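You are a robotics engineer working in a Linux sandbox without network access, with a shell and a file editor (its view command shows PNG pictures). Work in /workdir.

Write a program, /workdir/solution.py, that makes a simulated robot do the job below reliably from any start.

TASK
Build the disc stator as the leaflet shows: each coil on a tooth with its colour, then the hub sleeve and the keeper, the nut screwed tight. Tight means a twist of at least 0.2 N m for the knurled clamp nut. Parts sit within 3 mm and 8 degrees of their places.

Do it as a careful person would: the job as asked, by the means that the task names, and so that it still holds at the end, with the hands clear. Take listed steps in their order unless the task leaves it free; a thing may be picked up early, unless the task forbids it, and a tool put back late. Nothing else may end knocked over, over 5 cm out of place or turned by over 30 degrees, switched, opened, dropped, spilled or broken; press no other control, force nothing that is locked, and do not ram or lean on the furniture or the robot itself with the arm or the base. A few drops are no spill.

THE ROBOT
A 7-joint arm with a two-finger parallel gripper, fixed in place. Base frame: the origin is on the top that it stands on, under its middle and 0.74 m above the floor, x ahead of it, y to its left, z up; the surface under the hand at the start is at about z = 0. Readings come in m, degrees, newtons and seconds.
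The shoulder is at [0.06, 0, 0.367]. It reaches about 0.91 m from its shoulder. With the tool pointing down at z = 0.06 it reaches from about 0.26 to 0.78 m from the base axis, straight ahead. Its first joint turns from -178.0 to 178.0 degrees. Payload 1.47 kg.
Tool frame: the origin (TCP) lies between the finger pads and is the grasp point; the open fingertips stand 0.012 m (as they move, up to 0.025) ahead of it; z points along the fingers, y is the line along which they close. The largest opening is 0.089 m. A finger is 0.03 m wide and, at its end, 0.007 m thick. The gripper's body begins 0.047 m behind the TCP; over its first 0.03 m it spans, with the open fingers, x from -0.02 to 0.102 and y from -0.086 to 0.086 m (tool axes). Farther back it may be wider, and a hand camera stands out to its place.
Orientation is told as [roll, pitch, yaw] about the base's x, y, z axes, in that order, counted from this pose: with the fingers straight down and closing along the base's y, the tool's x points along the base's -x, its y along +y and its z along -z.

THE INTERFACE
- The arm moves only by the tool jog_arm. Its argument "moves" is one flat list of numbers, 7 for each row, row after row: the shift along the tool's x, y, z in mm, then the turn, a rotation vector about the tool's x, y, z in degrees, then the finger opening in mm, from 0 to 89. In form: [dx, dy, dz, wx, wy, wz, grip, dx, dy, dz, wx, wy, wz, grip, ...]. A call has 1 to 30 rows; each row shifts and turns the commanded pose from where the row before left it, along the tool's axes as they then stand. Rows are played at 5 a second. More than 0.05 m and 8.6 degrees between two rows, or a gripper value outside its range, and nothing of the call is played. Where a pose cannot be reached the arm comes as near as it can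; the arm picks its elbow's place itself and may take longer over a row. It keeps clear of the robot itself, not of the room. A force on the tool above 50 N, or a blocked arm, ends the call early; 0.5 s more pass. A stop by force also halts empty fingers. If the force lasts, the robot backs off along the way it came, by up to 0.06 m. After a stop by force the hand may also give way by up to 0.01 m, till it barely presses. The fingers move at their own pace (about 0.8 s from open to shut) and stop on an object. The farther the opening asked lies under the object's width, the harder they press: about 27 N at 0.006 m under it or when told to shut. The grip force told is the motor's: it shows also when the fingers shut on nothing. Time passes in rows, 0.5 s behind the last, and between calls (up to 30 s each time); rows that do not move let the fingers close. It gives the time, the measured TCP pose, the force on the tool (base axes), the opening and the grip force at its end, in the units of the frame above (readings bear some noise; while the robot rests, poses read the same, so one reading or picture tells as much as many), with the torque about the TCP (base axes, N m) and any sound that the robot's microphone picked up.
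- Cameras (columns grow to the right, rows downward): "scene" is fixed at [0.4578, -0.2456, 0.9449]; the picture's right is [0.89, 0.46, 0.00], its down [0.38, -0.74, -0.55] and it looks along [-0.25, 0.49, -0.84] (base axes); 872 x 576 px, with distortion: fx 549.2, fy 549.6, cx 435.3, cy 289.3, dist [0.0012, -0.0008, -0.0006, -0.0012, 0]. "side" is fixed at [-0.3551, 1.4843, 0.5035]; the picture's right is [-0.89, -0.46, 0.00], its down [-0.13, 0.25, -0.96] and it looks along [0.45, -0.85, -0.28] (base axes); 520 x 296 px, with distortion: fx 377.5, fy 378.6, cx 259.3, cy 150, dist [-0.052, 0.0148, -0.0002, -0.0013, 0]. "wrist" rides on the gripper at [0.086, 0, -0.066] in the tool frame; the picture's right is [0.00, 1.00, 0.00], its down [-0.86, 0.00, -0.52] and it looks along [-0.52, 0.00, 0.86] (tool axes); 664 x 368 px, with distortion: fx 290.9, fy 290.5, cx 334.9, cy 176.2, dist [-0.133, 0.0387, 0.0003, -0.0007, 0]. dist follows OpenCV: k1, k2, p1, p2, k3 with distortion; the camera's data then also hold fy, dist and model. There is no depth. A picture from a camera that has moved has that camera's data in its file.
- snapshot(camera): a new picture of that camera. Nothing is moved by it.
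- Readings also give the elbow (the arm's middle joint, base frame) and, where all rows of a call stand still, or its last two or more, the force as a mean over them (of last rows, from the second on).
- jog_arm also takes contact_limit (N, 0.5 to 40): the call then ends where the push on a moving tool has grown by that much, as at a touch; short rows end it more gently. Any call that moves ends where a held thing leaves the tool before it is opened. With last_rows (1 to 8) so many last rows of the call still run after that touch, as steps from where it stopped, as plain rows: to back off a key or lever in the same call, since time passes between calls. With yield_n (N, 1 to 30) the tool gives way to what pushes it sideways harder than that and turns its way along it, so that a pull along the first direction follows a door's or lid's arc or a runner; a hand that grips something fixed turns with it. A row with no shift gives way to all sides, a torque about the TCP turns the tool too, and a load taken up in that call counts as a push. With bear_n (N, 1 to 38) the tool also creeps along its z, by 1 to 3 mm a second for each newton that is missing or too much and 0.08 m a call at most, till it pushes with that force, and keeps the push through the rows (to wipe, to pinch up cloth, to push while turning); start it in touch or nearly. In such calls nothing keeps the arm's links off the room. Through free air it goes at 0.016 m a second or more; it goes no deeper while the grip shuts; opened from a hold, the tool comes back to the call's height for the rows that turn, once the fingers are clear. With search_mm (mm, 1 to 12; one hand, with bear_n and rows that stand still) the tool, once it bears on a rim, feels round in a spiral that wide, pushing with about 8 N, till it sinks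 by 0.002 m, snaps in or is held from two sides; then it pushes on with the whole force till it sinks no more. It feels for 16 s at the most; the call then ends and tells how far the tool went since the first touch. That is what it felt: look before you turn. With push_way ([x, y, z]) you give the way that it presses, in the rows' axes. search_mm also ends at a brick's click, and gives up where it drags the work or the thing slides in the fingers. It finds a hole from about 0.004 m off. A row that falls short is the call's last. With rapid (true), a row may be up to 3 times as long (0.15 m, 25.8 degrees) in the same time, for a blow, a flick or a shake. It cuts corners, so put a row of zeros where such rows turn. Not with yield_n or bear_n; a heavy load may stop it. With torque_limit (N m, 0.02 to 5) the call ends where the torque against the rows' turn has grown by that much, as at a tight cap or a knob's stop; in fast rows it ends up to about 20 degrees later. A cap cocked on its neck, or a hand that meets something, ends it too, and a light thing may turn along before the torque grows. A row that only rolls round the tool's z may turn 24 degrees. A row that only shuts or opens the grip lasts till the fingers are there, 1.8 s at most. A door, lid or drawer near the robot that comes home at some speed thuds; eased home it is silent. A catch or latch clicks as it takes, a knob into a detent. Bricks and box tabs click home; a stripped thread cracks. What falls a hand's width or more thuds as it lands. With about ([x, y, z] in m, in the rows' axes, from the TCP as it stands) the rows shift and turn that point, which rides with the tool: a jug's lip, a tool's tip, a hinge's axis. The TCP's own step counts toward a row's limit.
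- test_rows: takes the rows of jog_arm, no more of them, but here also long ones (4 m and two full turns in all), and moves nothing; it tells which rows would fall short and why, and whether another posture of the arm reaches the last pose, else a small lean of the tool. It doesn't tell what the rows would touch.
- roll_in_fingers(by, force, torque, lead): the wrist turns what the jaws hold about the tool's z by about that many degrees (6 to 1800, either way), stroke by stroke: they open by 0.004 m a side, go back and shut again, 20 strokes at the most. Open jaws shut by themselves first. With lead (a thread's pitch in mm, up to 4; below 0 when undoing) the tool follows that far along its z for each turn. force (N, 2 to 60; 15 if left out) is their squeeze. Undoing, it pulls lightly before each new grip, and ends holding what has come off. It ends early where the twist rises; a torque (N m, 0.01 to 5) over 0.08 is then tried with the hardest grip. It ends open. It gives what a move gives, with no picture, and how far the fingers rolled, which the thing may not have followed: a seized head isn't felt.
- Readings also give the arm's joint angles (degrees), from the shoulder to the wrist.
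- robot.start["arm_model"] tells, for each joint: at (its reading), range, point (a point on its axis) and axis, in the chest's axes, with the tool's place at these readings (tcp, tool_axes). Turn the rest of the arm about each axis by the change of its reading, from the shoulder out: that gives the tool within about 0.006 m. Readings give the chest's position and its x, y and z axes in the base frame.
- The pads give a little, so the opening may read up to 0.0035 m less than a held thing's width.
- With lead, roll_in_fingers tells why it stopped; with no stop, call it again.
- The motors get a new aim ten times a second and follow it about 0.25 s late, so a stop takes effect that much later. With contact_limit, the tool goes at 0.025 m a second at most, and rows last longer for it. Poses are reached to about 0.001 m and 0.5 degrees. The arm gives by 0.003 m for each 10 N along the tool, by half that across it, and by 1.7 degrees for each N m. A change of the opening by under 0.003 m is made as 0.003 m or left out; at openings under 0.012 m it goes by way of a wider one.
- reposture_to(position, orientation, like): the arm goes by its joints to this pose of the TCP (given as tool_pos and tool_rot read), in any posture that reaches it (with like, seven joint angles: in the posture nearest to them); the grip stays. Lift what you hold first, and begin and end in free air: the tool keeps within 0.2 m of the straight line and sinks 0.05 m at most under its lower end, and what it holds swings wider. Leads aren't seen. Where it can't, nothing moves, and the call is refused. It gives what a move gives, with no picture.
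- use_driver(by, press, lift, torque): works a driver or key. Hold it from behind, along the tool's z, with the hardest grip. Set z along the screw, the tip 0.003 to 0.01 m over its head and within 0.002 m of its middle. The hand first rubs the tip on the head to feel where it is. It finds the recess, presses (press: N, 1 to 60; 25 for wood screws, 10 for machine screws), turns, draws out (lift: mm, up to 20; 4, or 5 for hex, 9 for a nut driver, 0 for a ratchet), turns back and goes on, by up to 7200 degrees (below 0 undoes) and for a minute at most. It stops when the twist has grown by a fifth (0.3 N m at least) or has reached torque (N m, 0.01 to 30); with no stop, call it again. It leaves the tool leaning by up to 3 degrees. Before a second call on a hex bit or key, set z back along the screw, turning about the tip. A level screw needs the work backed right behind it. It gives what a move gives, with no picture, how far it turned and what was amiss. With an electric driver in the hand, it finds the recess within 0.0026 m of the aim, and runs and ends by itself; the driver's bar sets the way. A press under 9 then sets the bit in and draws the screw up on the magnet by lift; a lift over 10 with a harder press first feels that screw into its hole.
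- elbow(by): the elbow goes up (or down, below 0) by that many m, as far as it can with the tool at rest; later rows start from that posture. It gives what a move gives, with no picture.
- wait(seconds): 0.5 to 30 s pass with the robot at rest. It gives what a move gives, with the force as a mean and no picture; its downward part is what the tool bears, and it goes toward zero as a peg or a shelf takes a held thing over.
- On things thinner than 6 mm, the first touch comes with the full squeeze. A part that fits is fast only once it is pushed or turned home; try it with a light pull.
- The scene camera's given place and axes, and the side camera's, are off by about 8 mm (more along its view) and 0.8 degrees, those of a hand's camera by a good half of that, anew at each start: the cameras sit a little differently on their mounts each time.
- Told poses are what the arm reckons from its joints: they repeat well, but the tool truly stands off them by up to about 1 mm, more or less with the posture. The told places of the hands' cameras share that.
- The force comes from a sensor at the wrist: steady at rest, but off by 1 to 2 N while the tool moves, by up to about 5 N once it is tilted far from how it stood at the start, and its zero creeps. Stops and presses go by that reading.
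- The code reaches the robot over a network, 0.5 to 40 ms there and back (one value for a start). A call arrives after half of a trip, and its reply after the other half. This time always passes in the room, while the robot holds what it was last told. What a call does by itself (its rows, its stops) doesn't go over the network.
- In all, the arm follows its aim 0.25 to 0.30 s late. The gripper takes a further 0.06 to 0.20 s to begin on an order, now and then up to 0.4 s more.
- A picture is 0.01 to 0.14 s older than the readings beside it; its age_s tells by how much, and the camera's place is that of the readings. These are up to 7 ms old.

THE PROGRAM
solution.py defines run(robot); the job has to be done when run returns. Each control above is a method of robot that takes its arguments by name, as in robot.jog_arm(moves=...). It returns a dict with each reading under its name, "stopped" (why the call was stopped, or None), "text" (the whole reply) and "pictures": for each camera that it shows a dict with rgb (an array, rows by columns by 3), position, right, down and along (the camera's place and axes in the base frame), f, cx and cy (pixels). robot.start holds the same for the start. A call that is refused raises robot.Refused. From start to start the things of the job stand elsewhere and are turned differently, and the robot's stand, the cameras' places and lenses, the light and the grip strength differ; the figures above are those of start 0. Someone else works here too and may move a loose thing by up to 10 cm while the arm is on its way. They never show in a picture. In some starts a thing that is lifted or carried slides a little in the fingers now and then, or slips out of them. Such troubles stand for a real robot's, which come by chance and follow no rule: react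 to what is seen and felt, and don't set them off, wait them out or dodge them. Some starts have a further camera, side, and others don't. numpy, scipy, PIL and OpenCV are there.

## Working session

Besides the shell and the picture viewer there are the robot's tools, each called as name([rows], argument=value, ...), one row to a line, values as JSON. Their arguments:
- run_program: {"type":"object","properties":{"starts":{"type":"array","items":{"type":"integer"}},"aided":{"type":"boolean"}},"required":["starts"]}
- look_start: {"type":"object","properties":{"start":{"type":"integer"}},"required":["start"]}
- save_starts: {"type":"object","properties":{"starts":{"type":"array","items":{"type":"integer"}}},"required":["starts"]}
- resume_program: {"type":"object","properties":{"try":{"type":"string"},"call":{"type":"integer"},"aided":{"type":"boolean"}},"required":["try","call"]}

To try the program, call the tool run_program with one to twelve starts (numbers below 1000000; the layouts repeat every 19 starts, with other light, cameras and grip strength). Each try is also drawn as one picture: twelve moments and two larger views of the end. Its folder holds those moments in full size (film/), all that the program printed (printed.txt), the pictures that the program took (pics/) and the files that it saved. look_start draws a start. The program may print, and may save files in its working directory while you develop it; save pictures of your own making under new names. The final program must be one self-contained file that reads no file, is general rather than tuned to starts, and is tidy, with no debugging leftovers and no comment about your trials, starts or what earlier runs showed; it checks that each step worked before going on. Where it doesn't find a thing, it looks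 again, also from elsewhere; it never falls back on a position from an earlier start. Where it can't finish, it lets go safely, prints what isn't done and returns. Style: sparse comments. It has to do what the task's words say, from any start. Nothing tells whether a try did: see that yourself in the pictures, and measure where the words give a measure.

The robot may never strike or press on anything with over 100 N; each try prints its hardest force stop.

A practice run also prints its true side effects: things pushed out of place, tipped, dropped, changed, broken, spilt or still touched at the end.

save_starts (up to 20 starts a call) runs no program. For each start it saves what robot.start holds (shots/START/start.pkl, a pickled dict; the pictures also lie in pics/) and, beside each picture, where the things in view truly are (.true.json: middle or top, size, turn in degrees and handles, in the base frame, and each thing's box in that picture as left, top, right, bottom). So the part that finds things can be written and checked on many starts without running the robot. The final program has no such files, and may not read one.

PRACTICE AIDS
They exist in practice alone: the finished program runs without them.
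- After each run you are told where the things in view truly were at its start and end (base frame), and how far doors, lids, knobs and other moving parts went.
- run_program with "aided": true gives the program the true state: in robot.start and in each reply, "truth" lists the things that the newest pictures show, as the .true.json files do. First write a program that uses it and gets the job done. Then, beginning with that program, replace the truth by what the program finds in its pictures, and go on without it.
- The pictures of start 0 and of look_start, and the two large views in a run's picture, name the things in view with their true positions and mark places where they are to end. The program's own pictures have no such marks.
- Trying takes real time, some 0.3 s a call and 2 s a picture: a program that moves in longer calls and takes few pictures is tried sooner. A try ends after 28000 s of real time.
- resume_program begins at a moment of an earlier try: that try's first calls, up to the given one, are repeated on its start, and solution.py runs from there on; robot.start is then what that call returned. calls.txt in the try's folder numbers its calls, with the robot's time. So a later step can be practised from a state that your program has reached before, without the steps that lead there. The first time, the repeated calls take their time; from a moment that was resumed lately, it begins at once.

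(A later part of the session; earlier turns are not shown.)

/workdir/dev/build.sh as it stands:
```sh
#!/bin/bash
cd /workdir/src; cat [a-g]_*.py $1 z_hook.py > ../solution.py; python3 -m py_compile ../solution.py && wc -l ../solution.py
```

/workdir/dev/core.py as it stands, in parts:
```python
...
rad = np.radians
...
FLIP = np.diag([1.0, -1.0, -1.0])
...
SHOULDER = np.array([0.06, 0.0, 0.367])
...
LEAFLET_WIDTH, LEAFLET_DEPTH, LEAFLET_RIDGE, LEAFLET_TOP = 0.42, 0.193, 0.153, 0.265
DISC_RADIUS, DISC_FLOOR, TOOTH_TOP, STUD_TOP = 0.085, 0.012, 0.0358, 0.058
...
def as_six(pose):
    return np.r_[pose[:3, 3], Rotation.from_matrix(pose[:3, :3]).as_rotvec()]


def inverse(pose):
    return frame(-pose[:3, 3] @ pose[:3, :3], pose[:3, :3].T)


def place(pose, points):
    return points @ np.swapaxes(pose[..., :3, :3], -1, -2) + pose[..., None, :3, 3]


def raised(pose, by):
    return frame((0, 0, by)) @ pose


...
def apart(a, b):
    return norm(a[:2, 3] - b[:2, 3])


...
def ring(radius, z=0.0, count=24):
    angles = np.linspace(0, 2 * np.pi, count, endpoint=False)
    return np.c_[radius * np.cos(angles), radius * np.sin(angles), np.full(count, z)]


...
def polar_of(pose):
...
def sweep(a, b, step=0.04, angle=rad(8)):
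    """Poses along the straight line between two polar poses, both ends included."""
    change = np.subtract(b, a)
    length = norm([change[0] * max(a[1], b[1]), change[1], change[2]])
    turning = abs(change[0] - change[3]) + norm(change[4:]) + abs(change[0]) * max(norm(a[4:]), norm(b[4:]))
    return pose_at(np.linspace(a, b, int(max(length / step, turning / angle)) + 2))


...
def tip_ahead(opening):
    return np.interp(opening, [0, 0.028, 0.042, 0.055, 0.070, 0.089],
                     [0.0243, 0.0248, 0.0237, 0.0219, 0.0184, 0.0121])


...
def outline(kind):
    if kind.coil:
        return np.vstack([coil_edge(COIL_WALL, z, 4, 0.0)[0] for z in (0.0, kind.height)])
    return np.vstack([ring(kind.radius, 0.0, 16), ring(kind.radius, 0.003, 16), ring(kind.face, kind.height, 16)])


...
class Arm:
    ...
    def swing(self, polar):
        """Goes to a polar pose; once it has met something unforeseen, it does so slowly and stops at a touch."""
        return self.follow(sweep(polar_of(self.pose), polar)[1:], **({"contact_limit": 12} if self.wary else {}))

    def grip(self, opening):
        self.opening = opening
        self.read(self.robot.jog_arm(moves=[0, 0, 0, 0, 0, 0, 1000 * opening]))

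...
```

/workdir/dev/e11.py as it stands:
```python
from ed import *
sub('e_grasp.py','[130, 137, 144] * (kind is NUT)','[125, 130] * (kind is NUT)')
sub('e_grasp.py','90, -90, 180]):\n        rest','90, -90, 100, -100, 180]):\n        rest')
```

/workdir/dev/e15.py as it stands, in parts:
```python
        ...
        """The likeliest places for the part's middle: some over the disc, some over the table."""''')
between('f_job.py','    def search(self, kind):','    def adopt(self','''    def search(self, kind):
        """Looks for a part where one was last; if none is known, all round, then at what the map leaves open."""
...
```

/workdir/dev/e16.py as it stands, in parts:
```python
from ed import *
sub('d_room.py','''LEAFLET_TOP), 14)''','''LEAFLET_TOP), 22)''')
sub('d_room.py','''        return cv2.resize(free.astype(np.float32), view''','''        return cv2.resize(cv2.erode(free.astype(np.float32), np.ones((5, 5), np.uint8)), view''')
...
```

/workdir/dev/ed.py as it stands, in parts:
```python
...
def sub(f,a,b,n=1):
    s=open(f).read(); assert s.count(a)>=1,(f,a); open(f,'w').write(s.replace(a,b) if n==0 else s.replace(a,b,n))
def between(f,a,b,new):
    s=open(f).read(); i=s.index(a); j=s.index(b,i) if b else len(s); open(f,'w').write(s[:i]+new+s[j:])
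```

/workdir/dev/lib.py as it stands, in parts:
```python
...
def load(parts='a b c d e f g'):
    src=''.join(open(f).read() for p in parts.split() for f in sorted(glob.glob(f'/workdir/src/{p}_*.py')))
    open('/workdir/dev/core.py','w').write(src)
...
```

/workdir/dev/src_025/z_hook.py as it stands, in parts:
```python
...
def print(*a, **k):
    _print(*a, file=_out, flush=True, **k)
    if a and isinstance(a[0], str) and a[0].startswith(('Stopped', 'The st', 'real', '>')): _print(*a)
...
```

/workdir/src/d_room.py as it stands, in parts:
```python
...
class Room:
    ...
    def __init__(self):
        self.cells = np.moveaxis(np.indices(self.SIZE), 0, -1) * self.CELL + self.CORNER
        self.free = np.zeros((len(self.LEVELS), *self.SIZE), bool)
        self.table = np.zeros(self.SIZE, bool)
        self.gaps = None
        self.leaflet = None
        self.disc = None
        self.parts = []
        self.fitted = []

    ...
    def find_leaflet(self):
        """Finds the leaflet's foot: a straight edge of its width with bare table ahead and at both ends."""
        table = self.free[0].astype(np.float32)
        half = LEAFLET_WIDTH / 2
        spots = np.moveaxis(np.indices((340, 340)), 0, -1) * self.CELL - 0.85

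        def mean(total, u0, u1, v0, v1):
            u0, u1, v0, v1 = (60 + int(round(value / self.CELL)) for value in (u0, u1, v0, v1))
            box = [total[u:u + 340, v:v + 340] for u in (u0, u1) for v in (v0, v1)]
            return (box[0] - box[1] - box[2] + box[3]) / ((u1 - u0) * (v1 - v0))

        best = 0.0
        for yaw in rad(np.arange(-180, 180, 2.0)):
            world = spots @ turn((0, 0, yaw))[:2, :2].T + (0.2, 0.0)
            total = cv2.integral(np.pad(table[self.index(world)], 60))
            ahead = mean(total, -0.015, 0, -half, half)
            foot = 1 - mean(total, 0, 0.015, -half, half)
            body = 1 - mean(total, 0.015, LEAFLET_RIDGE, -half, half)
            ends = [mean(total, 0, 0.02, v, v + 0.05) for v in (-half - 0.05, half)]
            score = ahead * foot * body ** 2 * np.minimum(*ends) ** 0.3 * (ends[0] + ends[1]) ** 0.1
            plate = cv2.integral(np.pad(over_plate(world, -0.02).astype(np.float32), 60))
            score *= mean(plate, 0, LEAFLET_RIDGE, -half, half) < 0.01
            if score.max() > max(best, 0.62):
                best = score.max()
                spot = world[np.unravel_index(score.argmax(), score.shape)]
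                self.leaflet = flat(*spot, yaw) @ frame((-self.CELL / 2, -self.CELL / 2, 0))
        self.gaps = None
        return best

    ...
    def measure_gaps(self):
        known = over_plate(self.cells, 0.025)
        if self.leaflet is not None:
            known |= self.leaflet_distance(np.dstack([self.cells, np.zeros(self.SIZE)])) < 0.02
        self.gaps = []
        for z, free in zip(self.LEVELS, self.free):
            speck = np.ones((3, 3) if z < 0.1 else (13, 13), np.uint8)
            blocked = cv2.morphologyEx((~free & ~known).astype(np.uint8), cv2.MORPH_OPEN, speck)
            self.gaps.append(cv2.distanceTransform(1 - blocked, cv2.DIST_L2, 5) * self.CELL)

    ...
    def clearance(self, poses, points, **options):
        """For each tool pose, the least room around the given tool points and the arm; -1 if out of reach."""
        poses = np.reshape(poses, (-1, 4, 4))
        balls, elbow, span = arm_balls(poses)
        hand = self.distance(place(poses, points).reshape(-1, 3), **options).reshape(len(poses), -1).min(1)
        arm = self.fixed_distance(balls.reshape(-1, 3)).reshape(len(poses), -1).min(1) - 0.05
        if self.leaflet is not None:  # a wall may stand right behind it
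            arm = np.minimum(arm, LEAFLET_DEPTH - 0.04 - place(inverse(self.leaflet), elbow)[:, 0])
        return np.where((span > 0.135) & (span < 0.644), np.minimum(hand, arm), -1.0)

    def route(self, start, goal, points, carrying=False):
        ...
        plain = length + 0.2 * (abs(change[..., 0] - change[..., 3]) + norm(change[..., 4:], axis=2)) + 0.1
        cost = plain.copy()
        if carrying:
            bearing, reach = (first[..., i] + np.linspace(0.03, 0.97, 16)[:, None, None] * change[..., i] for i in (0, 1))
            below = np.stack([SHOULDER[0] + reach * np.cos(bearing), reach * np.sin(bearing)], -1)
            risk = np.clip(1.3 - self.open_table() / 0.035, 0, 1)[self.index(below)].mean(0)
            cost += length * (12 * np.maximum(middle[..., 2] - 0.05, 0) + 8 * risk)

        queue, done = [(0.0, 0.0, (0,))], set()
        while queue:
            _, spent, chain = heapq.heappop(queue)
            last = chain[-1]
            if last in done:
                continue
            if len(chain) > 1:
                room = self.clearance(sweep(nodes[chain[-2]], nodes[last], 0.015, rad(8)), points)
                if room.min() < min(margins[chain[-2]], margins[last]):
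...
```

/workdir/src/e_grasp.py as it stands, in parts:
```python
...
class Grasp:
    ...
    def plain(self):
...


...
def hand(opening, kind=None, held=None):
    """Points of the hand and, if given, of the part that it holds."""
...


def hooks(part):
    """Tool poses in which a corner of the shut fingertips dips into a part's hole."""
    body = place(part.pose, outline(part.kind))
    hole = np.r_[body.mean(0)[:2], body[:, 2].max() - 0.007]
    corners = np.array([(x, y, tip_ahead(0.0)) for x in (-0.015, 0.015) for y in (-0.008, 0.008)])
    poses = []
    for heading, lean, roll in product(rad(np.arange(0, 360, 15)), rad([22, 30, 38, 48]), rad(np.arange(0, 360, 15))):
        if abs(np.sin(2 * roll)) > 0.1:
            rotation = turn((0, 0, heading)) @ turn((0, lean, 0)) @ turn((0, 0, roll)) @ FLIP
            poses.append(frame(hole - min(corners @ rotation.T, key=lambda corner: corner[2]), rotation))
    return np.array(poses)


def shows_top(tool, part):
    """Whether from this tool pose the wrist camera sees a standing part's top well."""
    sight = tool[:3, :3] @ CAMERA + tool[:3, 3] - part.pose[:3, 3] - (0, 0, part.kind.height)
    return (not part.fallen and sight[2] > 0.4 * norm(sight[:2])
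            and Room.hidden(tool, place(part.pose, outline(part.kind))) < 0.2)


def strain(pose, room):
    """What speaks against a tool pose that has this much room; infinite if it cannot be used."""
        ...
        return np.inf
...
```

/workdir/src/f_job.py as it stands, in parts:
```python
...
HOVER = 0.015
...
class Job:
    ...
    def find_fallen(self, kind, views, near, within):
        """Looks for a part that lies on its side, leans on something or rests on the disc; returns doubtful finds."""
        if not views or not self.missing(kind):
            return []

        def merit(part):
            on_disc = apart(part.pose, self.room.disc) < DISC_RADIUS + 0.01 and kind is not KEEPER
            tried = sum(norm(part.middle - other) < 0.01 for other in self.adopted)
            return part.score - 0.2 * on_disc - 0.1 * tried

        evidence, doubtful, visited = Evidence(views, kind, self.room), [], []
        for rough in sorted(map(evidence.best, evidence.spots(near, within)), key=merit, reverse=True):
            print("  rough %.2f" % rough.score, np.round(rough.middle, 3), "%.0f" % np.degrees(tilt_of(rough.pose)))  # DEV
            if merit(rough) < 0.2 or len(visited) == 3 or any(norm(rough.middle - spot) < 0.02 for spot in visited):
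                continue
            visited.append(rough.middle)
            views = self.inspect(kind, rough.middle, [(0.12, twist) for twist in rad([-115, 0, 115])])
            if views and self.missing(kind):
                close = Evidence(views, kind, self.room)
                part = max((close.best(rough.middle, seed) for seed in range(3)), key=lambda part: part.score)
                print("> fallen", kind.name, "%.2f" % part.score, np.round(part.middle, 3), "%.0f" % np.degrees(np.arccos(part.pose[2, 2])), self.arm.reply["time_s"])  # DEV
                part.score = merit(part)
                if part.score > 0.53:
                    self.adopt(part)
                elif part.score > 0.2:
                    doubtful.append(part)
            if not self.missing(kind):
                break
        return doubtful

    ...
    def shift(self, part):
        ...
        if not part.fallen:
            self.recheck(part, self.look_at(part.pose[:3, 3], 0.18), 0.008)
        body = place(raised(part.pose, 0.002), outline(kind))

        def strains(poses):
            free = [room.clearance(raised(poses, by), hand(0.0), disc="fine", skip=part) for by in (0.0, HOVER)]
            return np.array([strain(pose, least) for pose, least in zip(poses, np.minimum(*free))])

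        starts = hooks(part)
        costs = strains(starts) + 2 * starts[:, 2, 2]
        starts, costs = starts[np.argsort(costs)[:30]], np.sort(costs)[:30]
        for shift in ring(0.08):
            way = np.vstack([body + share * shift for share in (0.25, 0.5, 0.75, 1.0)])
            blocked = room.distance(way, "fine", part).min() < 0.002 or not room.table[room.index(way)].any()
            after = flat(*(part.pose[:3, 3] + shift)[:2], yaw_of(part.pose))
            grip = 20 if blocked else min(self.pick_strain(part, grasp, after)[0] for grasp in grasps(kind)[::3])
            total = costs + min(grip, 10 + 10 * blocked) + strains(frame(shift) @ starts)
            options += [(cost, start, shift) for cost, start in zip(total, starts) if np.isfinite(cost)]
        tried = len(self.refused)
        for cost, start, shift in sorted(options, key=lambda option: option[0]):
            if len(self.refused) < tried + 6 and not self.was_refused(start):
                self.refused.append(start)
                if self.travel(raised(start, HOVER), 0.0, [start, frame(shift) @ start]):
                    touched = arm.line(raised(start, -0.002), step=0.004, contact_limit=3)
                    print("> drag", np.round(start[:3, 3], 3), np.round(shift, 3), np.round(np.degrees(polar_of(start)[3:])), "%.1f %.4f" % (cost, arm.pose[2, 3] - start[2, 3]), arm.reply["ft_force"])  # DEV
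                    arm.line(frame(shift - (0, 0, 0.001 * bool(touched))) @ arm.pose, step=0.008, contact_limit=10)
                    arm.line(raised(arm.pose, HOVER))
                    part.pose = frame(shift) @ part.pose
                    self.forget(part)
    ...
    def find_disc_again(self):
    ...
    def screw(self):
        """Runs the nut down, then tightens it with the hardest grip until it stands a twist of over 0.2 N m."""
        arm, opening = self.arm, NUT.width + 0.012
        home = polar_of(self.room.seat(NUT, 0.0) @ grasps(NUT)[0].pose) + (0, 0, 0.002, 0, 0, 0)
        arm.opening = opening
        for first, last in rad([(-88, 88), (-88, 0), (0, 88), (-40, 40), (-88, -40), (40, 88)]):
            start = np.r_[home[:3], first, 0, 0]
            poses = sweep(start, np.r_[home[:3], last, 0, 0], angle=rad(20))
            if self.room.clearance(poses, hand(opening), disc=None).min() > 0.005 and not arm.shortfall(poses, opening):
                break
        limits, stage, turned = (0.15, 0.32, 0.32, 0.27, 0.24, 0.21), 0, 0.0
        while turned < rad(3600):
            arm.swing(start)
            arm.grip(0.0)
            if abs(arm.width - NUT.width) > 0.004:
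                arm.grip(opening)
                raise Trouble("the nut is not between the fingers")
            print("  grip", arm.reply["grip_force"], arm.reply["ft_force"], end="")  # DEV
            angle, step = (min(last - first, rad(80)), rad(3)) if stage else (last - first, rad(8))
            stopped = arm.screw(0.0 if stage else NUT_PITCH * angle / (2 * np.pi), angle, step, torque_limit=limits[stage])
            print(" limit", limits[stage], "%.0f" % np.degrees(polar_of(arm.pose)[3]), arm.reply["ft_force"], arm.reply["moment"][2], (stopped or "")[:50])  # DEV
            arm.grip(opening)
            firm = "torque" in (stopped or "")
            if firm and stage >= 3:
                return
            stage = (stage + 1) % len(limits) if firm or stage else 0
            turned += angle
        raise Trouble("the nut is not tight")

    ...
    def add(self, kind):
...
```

```bash
cd /workdir/dev; cp -r ../src src_026; cat > e70.py <<'E'
from ed import *
# leaflet faces the robot; wall only where no table shows behind it
sub('d_room.py','''        self.leaflet = None
        self.disc = None''','''        self.leaflet = None
        self.walled = False
        self.disc = None''')
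sub('d_room.py','''            score *= mean(plate, 0, LEAFLET_RIDGE, -half, half) < 0.01
''','''            score *= mean(plate, 0, LEAFLET_RIDGE, -half, half) < 0.01
            score *= (SHOULDER[:2] - world) @ (np.cos(yaw), np.sin(yaw)) < 0.1  # it does not turn its back on the robot
''')
sub('d_room.py','''        self.gaps = None
        return best
''','''        if self.leaflet is not None:
            u, v, _ = place(inverse(self.leaflet), np.pad(self.cells[self.table], ((0, 0), (0, 1)))).T
            self.walled = ((u > LEAFLET_DEPTH + 0.15) & (abs(v) < 0.5)).sum() * self.CELL ** 2 < 0.01
        self.gaps = None
''')
sub('d_room.py','''        if self.leaflet is not None:  # a wall may stand right behind it
''','''        if self.walled:
''')
sub('d_room.py','''        """Finds the leaflet's foot: a straight edge of its width with bare table ahead and at both ends."""''',
'''        """Finds the leaflet's foot: a straight edge of its width with bare table ahead and at both ends.

        Where no table shows behind it, a wall is taken to stand there."""''')
# route
between('d_room.py','        queue, done = [(0.0, 0.0, (0,))], set()',None,'''        def passable(a, b, generous):
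            poses = sweep(nodes[a], nodes[b], 0.015, rad(8))
            gain = np.linspace(0, 0.25 * plain[a, b] - 0.025, len(poses))
            enough = 0.012 if generous else max(0.002, min(margins[a], margins[b]))
            needed = np.minimum(enough, np.minimum(margins[a] + gain, margins[b] + gain[::-1]))
            return (self.clearance(poses, points) >= needed).all()

        for generous in (True, False):
            queue, done = [(0.0, 0.0, (0,))], set()
            while queue:
                _, spent, chain = heapq.heappop(queue)
                last = chain[-1]
                if last in done or len(chain) > 1 and not passable(chain[-2], last, generous):
                    continue
                if last == 1:
                    return nodes[list(chain[1:])]
                done.add(last)
                for other in set(range(len(nodes))) - done:
                    total = spent + cost[last, other]
                    if len(chain) < 6 or other == 1:
                        heapq.heappush(queue, (total + (other != 1) * 1.3 * plain[other, 1], total, chain + (other,)))
        return None
''')
sub('d_room.py','np.linspace(0, 0.25 * plain[a, b] - 0.025, len(poses))','np.linspace(0, 0.25 * length[a, b], len(poses))')
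# hooks
between('e_grasp.py','def hooks(part):','def shows_top','''def hooks(part, seed):
    """Random tool poses in which a corner of the shut fingertips dips into a part's hole."""
    random, body = np.random.default_rng(seed), place(part.pose, outline(part.kind))
    angles = random.uniform((0, rad(20), 0), (2 * np.pi, rad(52), 2 * np.pi), (20000, 3))
    angles = angles[abs(np.sin(2 * angles[:, 2])) > 0.3]
    poses = np.tile(np.eye(4), (len(angles), 1, 1))
    poses[:, :3, :3] = Rotation.from_euler("ZYZ", angles).as_matrix() @ FLIP
    corners = place(poses, np.array([(x, y, tip_ahead(0.0)) for x in (-0.015, 0.015) for y in (-0.008, 0.008)]))
    play = 0.004 * part.kind.coil * random.uniform(-1, 1, (len(poses), 3)) * (1, 1, 0)
    hole = np.r_[body.mean(0)[:2], body[:, 2].max() - 0.007]
    poses[:, :3, 3] = hole + play - corners[np.arange(len(poses)), corners[..., 2].argmin(1)]
    return poses


''')
sub('f_job.py','''        starts = hooks(part)
''','''        starts = hooks(part, len(self.views))
        starts = starts[room.clearance(starts, hand(0.0)[::16], disc="fine", skip=part) > 0.004][:1500]
''')
sub('f_job.py','''        for shift in ring(0.08):
''','''        for shift in ring(0.025 if apart(part.pose, room.disc) < DISC_RADIUS else 0.08):
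''')
sub('f_job.py','len(self.refused) < tried + 6','len(self.refused) < tried + 10')
sub('f_job.py','''            return []

        def merit(part):''','''            return []
        if not any(map(self.measure_disc, views)):
            self.find_disc_again()

        def merit(part):''')
sub('f_job.py','''            arm.swing(start)
            arm.grip(0.0)''','''            arm.screw(0.0, first - polar_of(arm.pose)[3], rad(15))
            arm.swing(start)
            arm.grip(0.0)''')
E
PYTHONPATH=. python3 e70.py; cat > x40.py <<'E'
from v2 import *
import time
room,_=pickle.load(open('/tmp/026_start1016.pkl','rb')); room.leaflet=None; room.find_leaflet(); print(as_six(room.leaflet),room.walled)
room,part,here=pickle.load(open('/tmp/166.pkl','rb')); room.find_leaflet(); print(as_six(room.leaflet),room.walled)
for seed in range(3):
    t=time.time(); starts=hooks(part,seed); n=len(starts)
    starts = starts[room.clearance(starts, hand(0.0)[::16], disc="fine", skip=part) > 0.004]; m=len(starts); starts=starts[:1500]
    free=np.minimum(*[room.clearance(raised(starts,by),hand(0.0),disc='fine',skip=part) for by in (0,HOVER)])
    c=np.array([strain(p,f) for p,f in zip(starts,free)])+2*starts[:,2,2]
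    print(n,m,np.isfinite(c).sum(),time.time()-t)
    for i in np.argsort(c)[:8]: print('  ',np.round(np.degrees(polar_of(starts[i])[3:])),'%.4f %.2f'%(free[i],c[i]))
E
python3 x40.py
```

```text
[ 0.48957326 -0.46169235  0.          0.          0.          0.13962634] True
[0.42384769 0.03470897 0.         0.         0.         1.53588974] True
16117 562 100 0.8584146499633789
   [39. -8. 47.] 0.0108 -1.14
   [39. -7. 51.] 0.0115 -1.10
   [35. -7. 44.] 0.0097 -1.09
   [30. -8. 38.] 0.0082 -1.00
   [27. -6. 47.] 0.0087 -0.91
   [41. -2. 47.] 0.0086 -0.89
   [30. -6. 50.] 0.0089 -0.86
   [36. -4. 46.] 0.0079 -0.83
16141 531 99 0.7522702217102051
   [35. -2. 47.] 0.0114 -1.23
   [39. -7. 49.] 0.0119 -1.22
   [32. -4. 40.] 0.0085 -0.99
   [31. -4. 43.] 0.0083 -0.97
   [29. -6. 50.] 0.0096 -0.95
   [43. -5. 47.] 0.0090 -0.91
   [43. -3. 48.] 0.0087 -0.87
   [-10.   4.  51.] 0.0084 -0.80
16137 503 69 0.7074329853057861
   [38. -6. 51.] 0.0122 -1.20
   [34. -8. 51.] 0.0108 -1.04
   [39. -1. 49.] 0.0100 -1.01
   [38. -3. 52.] 0.0105 -0.99
   [31. -2. 45.] 0.0081 -0.90
   [32. -2. 42.] 0.0061 -0.71
   [40.  1. 40.] 0.0075 -0.71
   [-3.  8. 43.] 0.0062 -0.68
```

```bash
cd /workdir/dev; ./build.sh y_drop.py
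```

```text
1986 ../solution.py
```

run_program(starts=[185,204,161,163,1020,1021,1022,1023,1024], aided=true)

```text
start 185: the program ran to its end; ended at 618 s after 470 calls; force stops 0; side effects: none; picture: runs/028_start185/film.png
truly, at the start (base frame, m): toothed stator disc middle [0.446, -0.26, 0.029], turned 163.0 degrees; red coil middle [0.241, -0.281, 0.01], turned -166.0 degrees; yellow coil middle [0.6, -0.145, 0.01], turned -151.0 degrees; blue coil middle [0.484, -0.104, 0.01], turned 4.0 degrees; red coil middle [0.632, -0.336, 0.01], turned 68.0 degrees; yellow coil middle [0.178, -0.174, 0.01], turned -48.0 degrees; blue coil middle [0.704, -0.23, 0.01], turned -8.0 degrees; red coil middle [0.214, -0.037, 0.01], turned 123.0 degrees; yellow coil middle [0.162, 0.071, 0.01], turned 32.0 degrees; blue coil middle [0.685, -0.016, 0.01], turned 47.0 degrees; hub sleeve middle [0.85, -0.107, 0.01], turned -168.0 degrees; coil keeper middle [0.036, -0.183, 0.009], turned -134.0 degrees; knurled clamp nut middle [0.794, -0.228, 0.008], turned -169.0 degrees; leaflet middle [0.423, 0.127, 0.133], turned -2.0 degrees
truly, at the end (base frame, m): toothed stator disc middle [0.444, -0.26, 0.029], turned 164.0 degrees; red coil middle [0.387, -0.275, 0.022], turned -165.0 degrees; yellow coil middle [0.411, -0.308, 0.022], turned -125.0 degrees; blue coil middle [0.493, -0.227, 0.022], turned 34.0 degrees; red coil middle [0.46, -0.204, 0.022], turned 74.0 degrees; yellow coil middle [0.503, -0.265, 0.022], turned -6.0 degrees; blue coil middle [0.449, -0.319, 0.022], turned -86.0 degrees; red coil middle [0.485, -0.302, 0.022], turned -45.0 degrees; yellow coil middle [0.42, -0.206, 0.022], turned 114.0 degrees; blue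 coil middle [0.392, -0.234, 0.022], turned 154.0 degrees; hub sleeve middle [0.444, -0.26, 0.022], turned 160.0 degrees; coil keeper middle [0.444, -0.26, 0.041], turned -86.0 degrees; knurled clamp nut middle [0.444, -0.26, 0.058], turned -71.0 degrees; leaflet middle [0.423, 0.127, 0.133], turned -2.0 degrees
> drag [0.164 0.061 0.042] [ 0.04  -0.069  0.   ] [42. -8. 43.] -0.7 -0.0015 [0.1, -0.1, 0.2]
The stator is built and the nut is tight.
real 877 s, cpu 53 s

start 204: the program ran to its end; ended at 876 s after 595 calls; force stops 0; side effects: none; picture: runs/028_start204/film.png
truly, at the start (base frame, m): toothed stator disc middle [0.446, -0.26, 0.029], turned 163.0 degrees; red coil middle [0.241, -0.281, 0.01], turned -166.0 degrees; yellow coil middle [0.6, -0.145, 0.01], turned -151.0 degrees; blue coil middle [0.484, -0.104, 0.01], turned 4.0 degrees; red coil middle [0.632, -0.336, 0.01], turned 68.0 degrees; yellow coil middle [0.178, -0.174, 0.01], turned -48.0 degrees; blue coil middle [0.704, -0.23, 0.01], turned -8.0 degrees; red coil middle [0.214, -0.037, 0.01], turned 123.0 degrees; yellow coil middle [0.162, 0.071, 0.01], turned 32.0 degrees; blue coil middle [0.685, -0.016, 0.01], turned 47.0 degrees; hub sleeve middle [0.85, -0.107, 0.01], turned -168.0 degrees; coil keeper middle [0.036, -0.183, 0.009], turned -134.0 degrees; knurled clamp nut middle [0.794, -0.228, 0.008], turned -169.0 degrees; leaflet middle [0.423, 0.127, 0.133], turned -2.0 degrees
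truly, at the end (base frame, m): toothed stator disc middle [0.444, -0.261, 0.029], turned 163.0 degrees; red coil middle [0.386, -0.275, 0.022], turned -167.0 degrees; yellow coil middle [0.408, -0.308, 0.022], turned -126.0 degrees; blue coil middle [0.494, -0.229, 0.022], turned 33.0 degrees; red coil middle [0.461, -0.204, 0.022], turned 72.0 degrees; yellow coil middle [0.503, -0.268, 0.022], turned -7.0 degrees; blue coil middle [0.448, -0.319, 0.022], turned -87.0 degrees; red coil middle [0.484, -0.304, 0.022], turned -47.0 degrees; yellow coil middle [0.42, -0.207, 0.022], turned 113.0 degrees; blue coil middle [0.392, -0.234, 0.022], turned 153.0 degrees; hub sleeve middle [0.444, -0.261, 0.022], turned -178.0 degrees; coil keeper middle [0.444, -0.261, 0.041], turned -63.0 degrees; knurled clamp nut middle [0.444, -0.261, 0.062], turned -49.0 degrees; leaflet middle [0.423, 0.127, 0.133], turned -2.0 degrees
> drag [0.164 0.06  0.041] [ 0.04  -0.069  0.   ] [37. -7. 49.] -0.9 -0.0017 [0.1, 0.8, -0.1]
> fallen nut 0.88 [ 0.445 -0.261  0.066] 1 443.1
Stopped: the nut is not between the fingers. Not done: tightening the nut.
real 1413 s, cpu 62 s

start 161: the program ran to its end; ended at 555 s after 402 calls; force stops 0; side effects: none; picture: runs/028_start161/film.png
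truly, at the start (base frame, m): toothed stator disc middle [0.28, -0.403, 0.029], turned -92.0 degrees; red coil middle [0.556, -0.084, 0.01], turned -103.0 degrees; yellow coil middle [0.286, -0.606, 0.01], turned -99.0 degrees; blue coil middle [0.294, -0.227, 0.01], turned -109.0 degrees; red coil middle [0.118, -0.573, 0.01], turned 50.0 degrees; yellow coil middle [0.412, -0.331, 0.01], turned 13.0 degrees; blue coil middle [0.322, -0.698, 0.01], turned -74.0 degrees; red coil middle [0.369, -0.125, 0.01], turned 176.0 degrees; yellow coil middle [0.389, -0.258, 0.01], turned -161.0 degrees; blue coil middle [0.113, -0.397, 0.01], turned -144.0 degrees; hub sleeve middle [0.397, -0.611, 0.01], turned -100.0 degrees; coil keeper middle [0.289, 0.02, 0.009], turned -73.0 degrees; knurled clamp nut middle [0.413, -0.468, 0.008], turned 112.0 degrees
truly, at the end (base frame, m): toothed stator disc middle [0.279, -0.402, 0.029], turned -92.0 degrees; red coil middle [0.22, -0.401, 0.022], turned 178.0 degrees; yellow coil middle [0.27, -0.344, 0.022], turned 99.0 degrees; blue coil middle [0.268, -0.459, 0.022], turned -102.0 degrees; red coil middle [0.31, -0.352, 0.022], turned 58.0 degrees; yellow coil middle [0.334, -0.424, 0.022], turned -21.0 degrees; blue coil middle [0.335, -0.384, 0.022], turned 18.0 degrees; red coil middle [0.307, -0.454, 0.022], turned -61.0 degrees; yellow coil middle [0.232, -0.439, 0.022], turned -141.0 degrees; blue coil middle [0.235, -0.364, 0.022], turned 138.0 degrees; hub sleeve middle [0.279, -0.402, 0.022], turned -93.0 degrees; coil keeper middle [0.279, -0.402, 0.041], turned -137.0 degrees; knurled clamp nut middle [0.279, -0.402, 0.058], turned -128.0 degrees; leaflet middle [0.583, -0.437, 0.133], turned -80.0 degrees
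The stator is built and the nut is tight.
real 869 s, cpu 53 s

start 163: the program ran to its end; ended at 538 s after 391 calls; force stops 0; side effects: none; picture: runs/028_start163/film.png
truly, at the start (base frame, m): toothed stator disc middle [0.231, 0.348, 0.029], turned 0.0 degrees; red coil middle [0.188, 0.177, 0.01], turned 172.0 degrees; yellow coil middle [0.562, 0.488, 0.01], turned 157.0 degrees; blue coil middle [0.048, 0.42, 0.01], turned 40.0 degrees; red coil middle [0.497, 0.103, 0.01], turned 135.0 degrees; yellow coil middle [-0.079, 0.368, 0.01], turned -119.0 degrees; blue coil middle [0.458, 0.394, 0.01], turned 67.0 degrees; red coil middle [-0.212, 0.389, 0.01], turned 126.0 degrees; yellow coil middle [0.05, 0.319, 0.01], turned -6.0 degrees; blue coil middle [0.283, 0.185, 0.01], turned -49.0 degrees; hub sleeve middle [0.472, 0.179, 0.01], turned -28.0 degrees; coil keeper middle [-0.038, 0.26, 0.009], turned -9.0 degrees; knurled clamp nut middle [0.365, 0.151, 0.008], turned -136.0 degrees
truly, at the end (base frame, m): toothed stator disc middle [0.23, 0.348, 0.029], turned 0.0 degrees; red coil middle [0.282, 0.378, 0.022], turned 30.0 degrees; yellow coil middle [0.25, 0.403, 0.022], turned 70.0 degrees; blue coil middle [0.193, 0.303, 0.022], turned -130.0 degrees; red coil middle [0.18, 0.378, 0.022], turned 150.0 degrees; yellow coil middle [0.173, 0.338, 0.022], turned -170.0 degrees; blue coil middle [0.21, 0.403, 0.022], turned 110.0 degrees; red coil middle [0.231, 0.289, 0.022], turned -90.0 degrees; yellow coil middle [0.268, 0.303, 0.022], turned -50.0 degrees; blue coil middle [0.289, 0.338, 0.022], turned -10.0 degrees; hub sleeve middle [0.23, 0.348, 0.022], turned 3.0 degrees; coil keeper middle [0.231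, 0.347, 0.041], turned -39.0 degrees; knurled clamp nut middle [0.23, 0.348, 0.058], turned 34.0 degrees; leaflet middle [0.11, 0.574, 0.133], turned 1.0 degrees
The stator is built and the nut is tight.
real 771 s, cpu 46 s

start 1020: the program ran to its end; ended at 883 s after 689 calls; force stops 0; side effects: none; picture: runs/028_start1020/film.png
truly, at the start (base frame, m): toothed stator disc middle [0.231, 0.184, 0.029], turned 179.0 degrees; red coil middle [-0.131, 0.229, 0.01], turned -74.0 degrees; yellow coil middle [0.466, 0.413, 0.01], turned 76.0 degrees; blue coil middle [0.092, 0.263, 0.01], turned 68.0 degrees; red coil middle [0.485, 0.082, 0.01], turned 117.0 degrees; yellow coil middle [0.223, 0.37, 0.01], turned -19.0 degrees; blue coil middle [0.377, 0.091, 0.01], turned 176.0 degrees; red coil middle [-0.002, 0.319, 0.01], turned -111.0 degrees; yellow coil middle [0.127, 0.407, 0.01], turned -91.0 degrees; blue coil middle [0.386, 0.251, 0.01], turned -104.0 degrees; hub sleeve middle [0.535, 0.485, 0.01], turned 17.0 degrees; coil keeper middle [0.02, 0.417, 0.009], turned 175.0 degrees; knurled clamp nut middle [0.373, 0.39, 0.008], turned 155.0 degrees; leaflet middle [0.239, 0.6, 0.133], turned 5.0 degrees
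truly, at the end (base frame, m): toothed stator disc middle [0.231, 0.182, 0.029], turned 179.0 degrees; red coil middle [0.179, 0.153, 0.022], turned -151.0 degrees; yellow coil middle [0.21, 0.127, 0.022], turned -110.0 degrees; blue coil middle [0.172, 0.194, 0.022], turned 169.0 degrees; red coil middle [0.282, 0.152, 0.022], turned -31.0 degrees; yellow coil middle [0.289, 0.192, 0.022], turned 9.0 degrees; blue coil middle [0.25, 0.127, 0.022], turned -71.0 degrees; red coil middle [0.232, 0.241, 0.022], turned 90.0 degrees; yellow coil middle [0.193, 0.228, 0.022], turned 129.0 degrees; blue coil middle [0.269, 0.227, 0.022], turned 49.0 degrees; hub sleeve middle [0.23, 0.182, 0.022], turned 8.0 degrees; coil keeper middle [0.231, 0.182, 0.041], turned 99.0 degrees; knurled clamp nut middle [0.231, 0.182, 0.058], turned -72.0 degrees; leaflet middle [0.239, 0.6, 0.133], turned 5.0 degrees
> DROP keeper r 0.071 [([0.159, 0.285, 0.015], 8)] 524.6
> fallen keeper 0.83 [0.157 0.284 0.015] 8 613.9
> DROP nut r 0.050 [([0.272, 0.229, 0.044], 0)] 663.6
> fallen nut 0.77 [0.271 0.229 0.043] 2 691.1
The stator is built and the nut is tight.
real 1215 s, cpu 100 s

start 1021: the program ran to its end; ended at 757 s after 577 calls; force stops 0; side effects: none; picture: runs/028_start1021/film.png
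truly, at the start (base frame, m): toothed stator disc middle [0.446, -0.26, 0.029], turned 163.0 degrees; red coil middle [0.241, -0.281, 0.01], turned -166.0 degrees; yellow coil middle [0.6, -0.145, 0.01], turned -151.0 degrees; blue coil middle [0.484, -0.104, 0.01], turned 4.0 degrees; red coil middle [0.632, -0.336, 0.01], turned 68.0 degrees; yellow coil middle [0.178, -0.174, 0.01], turned -48.0 degrees; blue coil middle [0.704, -0.23, 0.01], turned -8.0 degrees; red coil middle [0.214, -0.037, 0.01], turned 123.0 degrees; yellow coil middle [0.162, 0.071, 0.01], turned 32.0 degrees; blue coil middle [0.685, -0.016, 0.01], turned 47.0 degrees; hub sleeve middle [0.85, -0.107, 0.01], turned -168.0 degrees; coil keeper middle [0.036, -0.183, 0.009], turned -134.0 degrees; knurled clamp nut middle [0.794, -0.228, 0.008], turned -169.0 degrees; leaflet middle [0.423, 0.127, 0.133], turned -2.0 degrees
truly, at the end (base frame, m): toothed stator disc middle [0.446, -0.26, 0.029], turned 164.0 degrees; red coil middle [0.389, -0.273, 0.022], turned -165.0 degrees; yellow coil middle [0.41, -0.307, 0.022], turned -126.0 degrees; blue coil middle [0.495, -0.227, 0.022], turned 33.0 degrees; red coil middle [0.463, -0.203, 0.022], turned 74.0 degrees; yellow coil middle [0.505, -0.266, 0.022], turned -6.0 degrees; blue coil middle [0.45, -0.319, 0.022], turned -86.0 degrees; red coil middle [0.487, -0.303, 0.022], turned -47.0 degrees; yellow coil middle [0.422, -0.206, 0.022], turned 114.0 degrees; blue coil middle [0.393, -0.234, 0.022], turned 153.0 degrees; hub sleeve middle [0.446, -0.26, 0.022], turned -98.0 degrees; coil keeper middle [0.446, -0.26, 0.041], turned -71.0 degrees; knurled clamp nut middle [0.446, -0.26, 0.058], turned -74.0 degrees; leaflet middle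 [0.423, 0.127, 0.133], turned -2.0 degrees
> drag [0.165 0.058 0.041] [ 0.021 -0.077  0.   ] [39. -3. 50.] 1.9 -0.0017 [-0.6, 0.8, 1.1]
> DROP blue r 0.084 [] 275.6
> DROP sleeve r 0.000 [([0.466, -0.253, 0.029], 39)] 398.8
> fallen sleeve -0.50 [ 0.105 -0.571  0.022] 46 424.3
> fallen sleeve 0.80 [ 0.468 -0.254  0.029] 35 445.9
> DROP keeper r 0.038 [([0.325, -0.283, 0.015], 9)] 515.1
> fallen keeper 0.80 [ 0.325 -0.283  0.016] 8 539.4
The stator is built and the nut is tight.
real 1056 s, cpu 88 s

start 1022: the program ran to its end; ended at 1038 s after 868 calls; force stops 0; side effects: none; picture: runs/028_start1022/film.png
truly, at the start (base frame, m): toothed stator disc middle [0.35, 0.085, 0.029], turned -67.0 degrees; red coil middle [0.156, 0.123, 0.01], turned 35.0 degrees; yellow coil middle [0.602, 0.176, 0.01], turned 55.0 degrees; blue coil middle [0.203, 0.365, 0.01], turned 150.0 degrees; red coil middle [0.571, 0.262, 0.01], turned -36.0 degrees; yellow coil middle [0.236, 0.264, 0.01], turned -115.0 degrees; blue coil middle [0.694, 0.059, 0.01], turned -178.0 degrees; red coil middle [-0.127, 0.281, 0.01], turned 51.0 degrees; yellow coil middle [0.107, 0.37, 0.01], turned -160.0 degrees; blue coil middle [0.369, 0.251, 0.01], turned 113.0 degrees; hub sleeve middle [0.742, 0.147, 0.01], turned -66.0 degrees; coil keeper middle [0.057, 0.248, 0.009], turned -32.0 degrees; knurled clamp nut middle [0.408, 0.37, 0.008], turned -5.0 degrees; leaflet middle [0.268, 0.536, 0.133], turned 3.0 degrees
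truly, at the end (base frame, m): toothed stator disc middle [0.35, 0.085, 0.029], turned -67.0 degrees; red coil middle [0.357, 0.144, 0.022], turned 83.0 degrees; yellow coil middle [0.323, 0.032, 0.022], turned -116.0 degrees; blue coil middle [0.394, 0.125, 0.022], turned 43.0 degrees; red coil middle [0.397, 0.049, 0.022], turned -38.0 degrees; yellow coil middle [0.319, 0.134, 0.022], turned 123.0 degrees; blue coil middle [0.363, 0.027, 0.022], turned -77.0 degrees; red coil middle [0.295, 0.062, 0.022], turned -158.0 degrees; yellow coil middle [0.409, 0.088, 0.022], turned 3.0 degrees; blue coil middle [0.294, 0.103, 0.022], turned 163.0 degrees; hub sleeve middle [0.35, 0.085, 0.022], turned -64.0 degrees; coil keeper middle [0.35, 0.085, 0.041], turned -140.0 degrees; knurled clamp nut middle [0.605, 0.001, 0.008], turned 167.0 degrees
> DROP sleeve r 0.002 [([0.409, 0.091, 0.046], 0)] 490.0
> fallen sleeve 0.72 [0.408 0.091 0.046] 2 517.3
> fallen sleeve 0.61 [0.319 0.122 0.071] 88 536.7
> fallen sleeve 0.52 [0.354 0.052 0.082] 72 555.2
> fallen sleeve 0.74 [0.409 0.09  0.046] 4 658.4
> DROP keeper r 0.001 [([0.353, 0.089, 0.061], 37)] 745.3
> fallen keeper 0.71 [0.353 0.087 0.064] 34 770.4
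> DROP nut r 0.035 [] 830.3
> DROP nut r 0.035 [([0.898, 0.06, 0.014], 57)] 841.3
> fallen nut 0.40 [0.306 0.046 0.045] 140 865.7
> fallen nut 0.39 [0.308 0.123 0.052] 141 886.2
> fallen nut 0.38 [0.334 0.024 0.046] 137 911.1
Stopped: the nut part has gone. Not done: 1 x nut, tightening the nut.
real 1220 s, cpu 180 s

start 1023: the program ran to its end; ended at 600 s after 483 calls; force stops 0; side effects: none; picture: runs/028_start1023/film.png
truly, at the start (base frame, m): toothed stator disc middle [0.453, -0.064, 0.029], turned -45.0 degrees; red coil middle [0.35, 0.023, 0.01], turned 47.0 degrees; yellow coil middle [0.363, -0.182, 0.01], turned 18.0 degrees; blue coil middle [0.25, 0.113, 0.01], turned 37.0 degrees; red coil middle [0.467, -0.381, 0.01], turned -163.0 degrees; yellow coil middle [0.492, 0.078, 0.01], turned -57.0 degrees; blue coil middle [0.761, -0.301, 0.01], turned -19.0 degrees; red coil middle [0.329, 0.174, 0.01], turned -25.0 degrees; yellow coil middle [0.442, 0.133, 0.01], turned 122.0 degrees; blue coil middle [0.468, -0.233, 0.01], turned -26.0 degrees; hub sleeve middle [0.54, -0.176, 0.01], turned 94.0 degrees; coil keeper middle [0.199, 0.256, 0.009], turned 136.0 degrees; knurled clamp nut middle [0.619, -0.136, 0.008], turned -127.0 degrees; leaflet middle [0.661, 0.123, 0.133], turned -44.0 degrees
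truly, at the end (base frame, m): toothed stator disc middle [0.451, -0.065, 0.029], turned -46.0 degrees; red coil middle [0.437, -0.008, 0.022], turned 104.0 degrees; yellow coil middle [0.505, -0.041, 0.022], turned 24.0 degrees; blue coil middle [0.484, -0.114, 0.022], turned -56.0 degrees; red coil middle [0.508, -0.081, 0.022], turned -17.0 degrees; yellow coil middle [0.445, -0.124, 0.022], turned -96.0 degrees; blue coil middle [0.392, -0.07, 0.022], turned -176.0 degrees; red coil middle [0.409, -0.105, 0.022], turned -136.0 degrees; yellow coil middle [0.403, -0.031, 0.022], turned 144.0 degrees; blue coil middle [0.477, -0.012, 0.022], turned 64.0 degrees; hub sleeve middle [0.452, -0.065, 0.022], turned 110.0 degrees; coil keeper middle [0.451, -0.065, 0.041], turned 66.0 degrees; knurled clamp nut middle [0.687, -0.052, 0.014], turned 20.0 degrees; leaflet middle [0.661, 0.123, 0.133], turned -44.0 degrees
> DROP keeper r 0.001 [([0.458, -0.018, 0.045], 0)] 398.9
> fallen keeper 0.72 [ 0.458 -0.018  0.046] 1 423.2
> DROP nut r 0.104 [] 464.7
> DROP nut r 0.035 [([0.686, -0.052, 0.014], 90)] 477.4
> fallen nut 0.68 [ 0.684 -0.054  0.013] 92 502.1
> drag [ 0.688 -0.059  0.049] [-0.08  0.    0.  ] [ 7. 18. -8.] -1.9 0.0066 [0.4, -0.1, -0.3]
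Stopped: the nut part has gone. Not done: 1 x nut, tightening the nut.
real 730 s, cpu 83 s

start 1024: the program ran to its end; ended at 913 s after 682 calls; force stops 0; side effects: none; picture: runs/028_start1024/film.png
truly, at the start (base frame, m): toothed stator disc middle [0.393, -0.019, 0.029], turned -44.0 degrees; red coil middle [0.522, 0.087, 0.01], turned 21.0 degrees; yellow coil middle [0.772, -0.014, 0.01], turned -124.0 degrees; blue coil middle [0.293, 0.352, 0.01], turned -136.0 degrees; red coil middle [0.333, -0.195, 0.01], turned 70.0 degrees; yellow coil middle [0.32, 0.115, 0.01], turned -95.0 degrees; blue coil middle [0.779, -0.119, 0.01], turned -171.0 degrees; red coil middle [0.26, 0.232, 0.01], turned 149.0 degrees; yellow coil middle [0.441, 0.159, 0.01], turned 7.0 degrees; blue coil middle [0.509, -0.18, 0.01], turned -11.0 degrees; hub sleeve middle [0.537, -0.301, 0.01], turned -161.0 degrees; coil keeper middle [0.194, 0.077, 0.009], turned -69.0 degrees; knurled clamp nut middle [0.681, -0.08, 0.008], turned -169.0 degrees
truly, at the end (base frame, m): toothed stator disc middle [0.392, -0.02, 0.029], turned -45.0 degrees; red coil middle [0.35, -0.061, 0.022], turned -135.0 degrees; yellow coil middle [0.444, 0.006, 0.022], turned 25.0 degrees; blue coil middle [0.426, -0.068, 0.022], turned -55.0 degrees; red coil middle [0.377, 0.038, 0.022], turned 105.0 degrees; yellow coil middle [0.386, -0.079, 0.022], turned -95.0 degrees; blue coil middle [0.332, -0.024, 0.022], turned -175.0 degrees; red coil middle [0.449, -0.035, 0.022], turned -15.0 degrees; yellow coil middle [0.343, 0.015, 0.022], turned 145.0 degrees; blue coil middle [0.417, 0.034, 0.022], turned 65.0 degrees; hub sleeve middle [0.392, -0.02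, 0.022], turned -135.0 degrees; coil keeper middle [0.391, -0.019, 0.041], turned -92.0 degrees; knurled clamp nut middle [0.392, -0.02, 0.058], turned -62.0 degrees; leaflet middle [0.596, 0.219, 0.133], turned -44.0 degrees
> DROP yellow r 0.145 [] 243.9
> DROP blue r 0.068 [([0.312, -0.09, 0.02], 132)] 375.1
> fallen blue 0.97 [ 0.311 -0.09   0.02 ] 47 399.0
> DROP sleeve r 0.001 [] 449.7
> fallen sleeve 0.93 [ 0.408 -0.032  0.022] 2 473.9
> fallen sleeve 0.95 [ 0.408 -0.033  0.022] 2 522.4
> DROP keeper r 0.123 [] 584.9
> DROP nut r 0.001 [([0.422, -0.024, 0.044], 1)] 612.6
> fallen nut 0.86 [ 0.422 -0.024  0.045] 6 643.8
> DROP nut r 0.001 [([0.425, -0.059, 0.044], 0)] 675.6
> fallen nut 0.84 [ 0.425 -0.059  0.044] 3 709.5
The stator is built and the nut is tight.
real 1160 s, cpu 128 s
```

```bash
cd /workdir; sed -n '/pick nut/,$p' runs/028_start204/dev.txt | cut -c1-170 | head -90
```

```text
 pick nut [ 0.793 -0.228] 24/0.8 w 0.0281 J7 -9.9 t 384.9
  held q 0.60/0.67[ 0.5  0.3  0.4  0.   0.2 -4.8] pick nut [ 0.6  -0.18] 0/0.0 w 0.0275 J7 -9.2 t 398.8
  held q 0.90[ 0.3  0.   0.6  0.1  0.1 -4.6] disc q 1.00 [-0.2  0.   0.2 -0.1]
  in h 7.8 [-0.6 -0.2] [0.3, 0.8, 0.6] True
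  pull 3.4 -4.0
  held q 0.25/0.90[ 2.5 -0.3 -5.7 -0.6 -0.4  0. ] disc q 0.99 [-0.  -0.1 -0.   0. ]
  in h 8.1 [0.3 0.3] [0.4, 0.4, 0.6] True
  pull 3.7 -3.8
  TROUBLE the nut part slipped out of the fingers 414.5
  search nut [ 0.44 -0.26  0.02] 1
  search nut [ 0.44 -0.26  0.02] 1
  elbow [-17.   6. -24.   3.  61.] [-17.   6. -24.   3.  61.] 
  search nut [ 0.44 -0.26  0.02] 1
 disc q 1.00 [ 0.  -0.2 -0.5 -0. ]
  rough 0.94 [ 0.443 -0.26   0.065] 14
  search nut [ 0.44 -0.26  0.06] 1
  search nut [ 0.44 -0.26  0.06] 1
  elbow [ -7.  18. -26.  17.  26.] [ -7.  18. -25.  17.  26.] 
  search nut [ 0.44 -0.26  0.06] 1
> fallen nut 0.88 [ 0.445 -0.261  0.066] 1 443.1
  grip 21.6 [5.4, 7.0, 6.3] limit 0.15 88 [8.8, -2.7, 1.4] 0.03 
  grip 20.6 [3.6, 5.4, 3.4] limit 0.15 88 [9.9, -2.3, 0.4] 0.04 
  grip 21.1 [3.8, 6.2, 5.2] limit 0.15 88 [8.8, -1.5, 0.9] 0.04 
  grip 21.7 [3.4, 5.2, 5.9] limit 0.15 88 [7.2, -3.6, 2.2] 0.03 
  grip 21.1 [2.8, 4.8, 5.4] limit 0.15 88 [7.4, -1.3, 1.1] 0.04 
  grip 21.3 [3.7, 9.0, 6.2] limit 0.15 88 [8.6, -2.1, 0.3] 0.02 
  grip 21.0 [4.9, 6.5, 3.9] limit 0.15 88 [8.4, -2.0, 0.2] 0.04 
  grip 21.3 [4.7, 5.1, 4.8] limit 0.15 88 [8.1, -3.9, 0.3] 0.03 
  grip 21.4 [2.8, 6.8, 5.2] limit 0.15 88 [8.3, -3.4, 0.1] 0.04 
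  grip 20.7 [4.2, 6.1, 5.2] limit 0.15 88 [8.5, -3.4, 0.2] 0.03 
  grip 21.2 [4.1, 5.4, 3.7] limit 0.15 88 [8.2, -1.9, 0.5] 0.04 
  grip 21.7 [4.1, 6.3, 4.5] limit 0.15 88 [8.7, -2.0, 0.6] 0.03 
  grip 21.4 [3.8, 5.5, 5.1] limit 0.15 88 [8.6, -2.4, 0.3] 0.03 
  grip 21.3 [4.0, 5.2, 3.3] limit 0.15 88 [7.7, -3.3, 0.4] 0.04 
  grip 21.6 [1.8, 7.1, 6.4] limit 0.15 88 [7.1, -1.4, 1.2] 0.03 
  grip 21.4 [3.1, 7.5, 4.4] limit 0.15 88 [6.9, -1.0, 1.7] 0.02 
  grip 21.4 [2.2, 5.0, 4.9] limit 0.15 88 [6.8, -2.8, 1.6] 0.03 
  grip 21.0 [2.7, 6.7, 4.6] limit 0.15 88 [7.5, -2.6, 0.2] 0.03 
  grip 21.4 [3.4, 5.8, 4.2] limit 0.15 88 [8.1, -3.6, 0.6] 0.03 
  grip 21.3 [2.8, 5.8, 5.5] limit 0.15 88 [7.4, -2.5, 1.2] 0.02 
  grip 21.2 [3.3, 4.4, 3.1] limit 0.15 88 [6.8, -2.0, 1.3] 0.02 
  grip 21.2 [2.6, 6.8, 4.3] limit 0.15 88 [8.0, -2.2, 0.8] 0.02 
  grip 21.4 [2.8, 6.0, 4.6] limit 0.15 88 [7.6, -2.5, 0.1] 0.02 
  grip 21.7 [5.1, 5.0, 4.0] limit 0.15 88 [8.1, -2.9, 0.3] 0.03 
  grip 22.1 [5.2, 5.4, 4.4] limit 0.15 88 [7.5, -2.1, 3.1] 0.02 
  grip 21.2 [6.0, 5.5, 3.4] limit 0.15 88 [8.4, -3.3, 0.8] 0.02 
  grip 21.3 [4.3, 4.0, 3.2] limit 0.15 88 [6.5, -3.3, 1.3] 0.03 
  grip 21.7 [4.3, 5.2, 3.8] limit 0.15 88 [8.8, -2.4, 0.8] 0.03 
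  grip 22.2 [4.1, 4.4, 3.9] limit 0.15 88 [7.2, -0.5, 2.3] 0.02 
  grip 22.0 [5.0, 6.5, 4.8] limit 0.15 88 [7.5, -0.9, 2.8] 0.0 
  grip 21.6 [3.6, 5.2, 4.2] limit 0.15 88 [7.3, -2.2, 1.7] 0.03 
  grip 21.6 [7.0, 6.4, 2.3] limit 0.15 88 [7.5, -1.3, 2.1] 0.02 
  TROUBLE the nut is not between the fingers 715.8
  grip 21.3 [-7.4, 7.3, 9.0] limit 0.15 88 [10.1, -4.6, 0.3] 0.04 
  grip 21.8 [-9.1, 6.6, 9.9] limit 0.15 88 [11.1, -3.8, 0.1] 0.02 
  grip 21.2 [-7.9, 6.6, 10.4] limit 0.15 88 [10.7, -2.1, 0.3] 0.04 
  grip 21.5 [-8.5, 6.5, 8.7] limit 0.15 88 [9.8, -3.0, 0.3] 0.04 
  grip 21.6 [-10.2, 6.8, 10.6] limit 0.15 88 [9.7, -2.7, 0.2] 0.02 
  grip 21.6 [-7.0, 4.7, 8.0] limit 0.15 88 [10.7, -2.2, 0.5] 0.05 
  grip 21.4 [-9.9, 6.2, 9.8] limit 0.15 88 [9.5, -4.7, 0.5] 0.05 
  grip 21.0 [-10.2, 6.4, 10.8] limit 0.15 88 [8.8, -1.8, 0.9] 0.04 
  grip 21.3 [-10.9, 6.8, 11.4] limit 0.15 87 [9.5, -3.9, 0.5] 0.05 
  grip 21.2 [-9.3, 9.1, 9.6] limit 0.15 88 [7.9, -2.2, 2.3] 0.03 
  grip 20.4 [-10.2, 5.6, 10.7] limit 0.15 88 [8.4, -2.3, 1.4] 0.02 
  grip 21.1 [-9.4, 6.7, 11.9] limit 0.15 88 [10.7, -3.3, 0.3] 0.05 
  grip 20.9 [-9.6, 8.3, 9.6] limit 0.15 88 [5.7, -3.8, 2.6] 0.0 
  TROUBLE the nut is not between the fingers 875.0
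Traceback (most recent call last):
  File "solution.py", line 1914, in run
    job.build()
    ~~~~~~~~~^^
  File "solution.py", line 1888, in build
    self.persist(self.screw, self.recover, 2)
    ~~~~~~~~~~~~^^^^^^^^^^^^^^^^^^^^^^^^^^^^^
  File "solution.py", line 1858, in persist
    return step()
  File "solution.py", line 1831, in screw
    raise Trouble("the nut is not between the fingers")
<run_path>.Trouble: the nut is not between the fingers

Stopped: the nut is not between the fingers. Not done: tightening the nut.
real 1413 s, cpu 62 s
```

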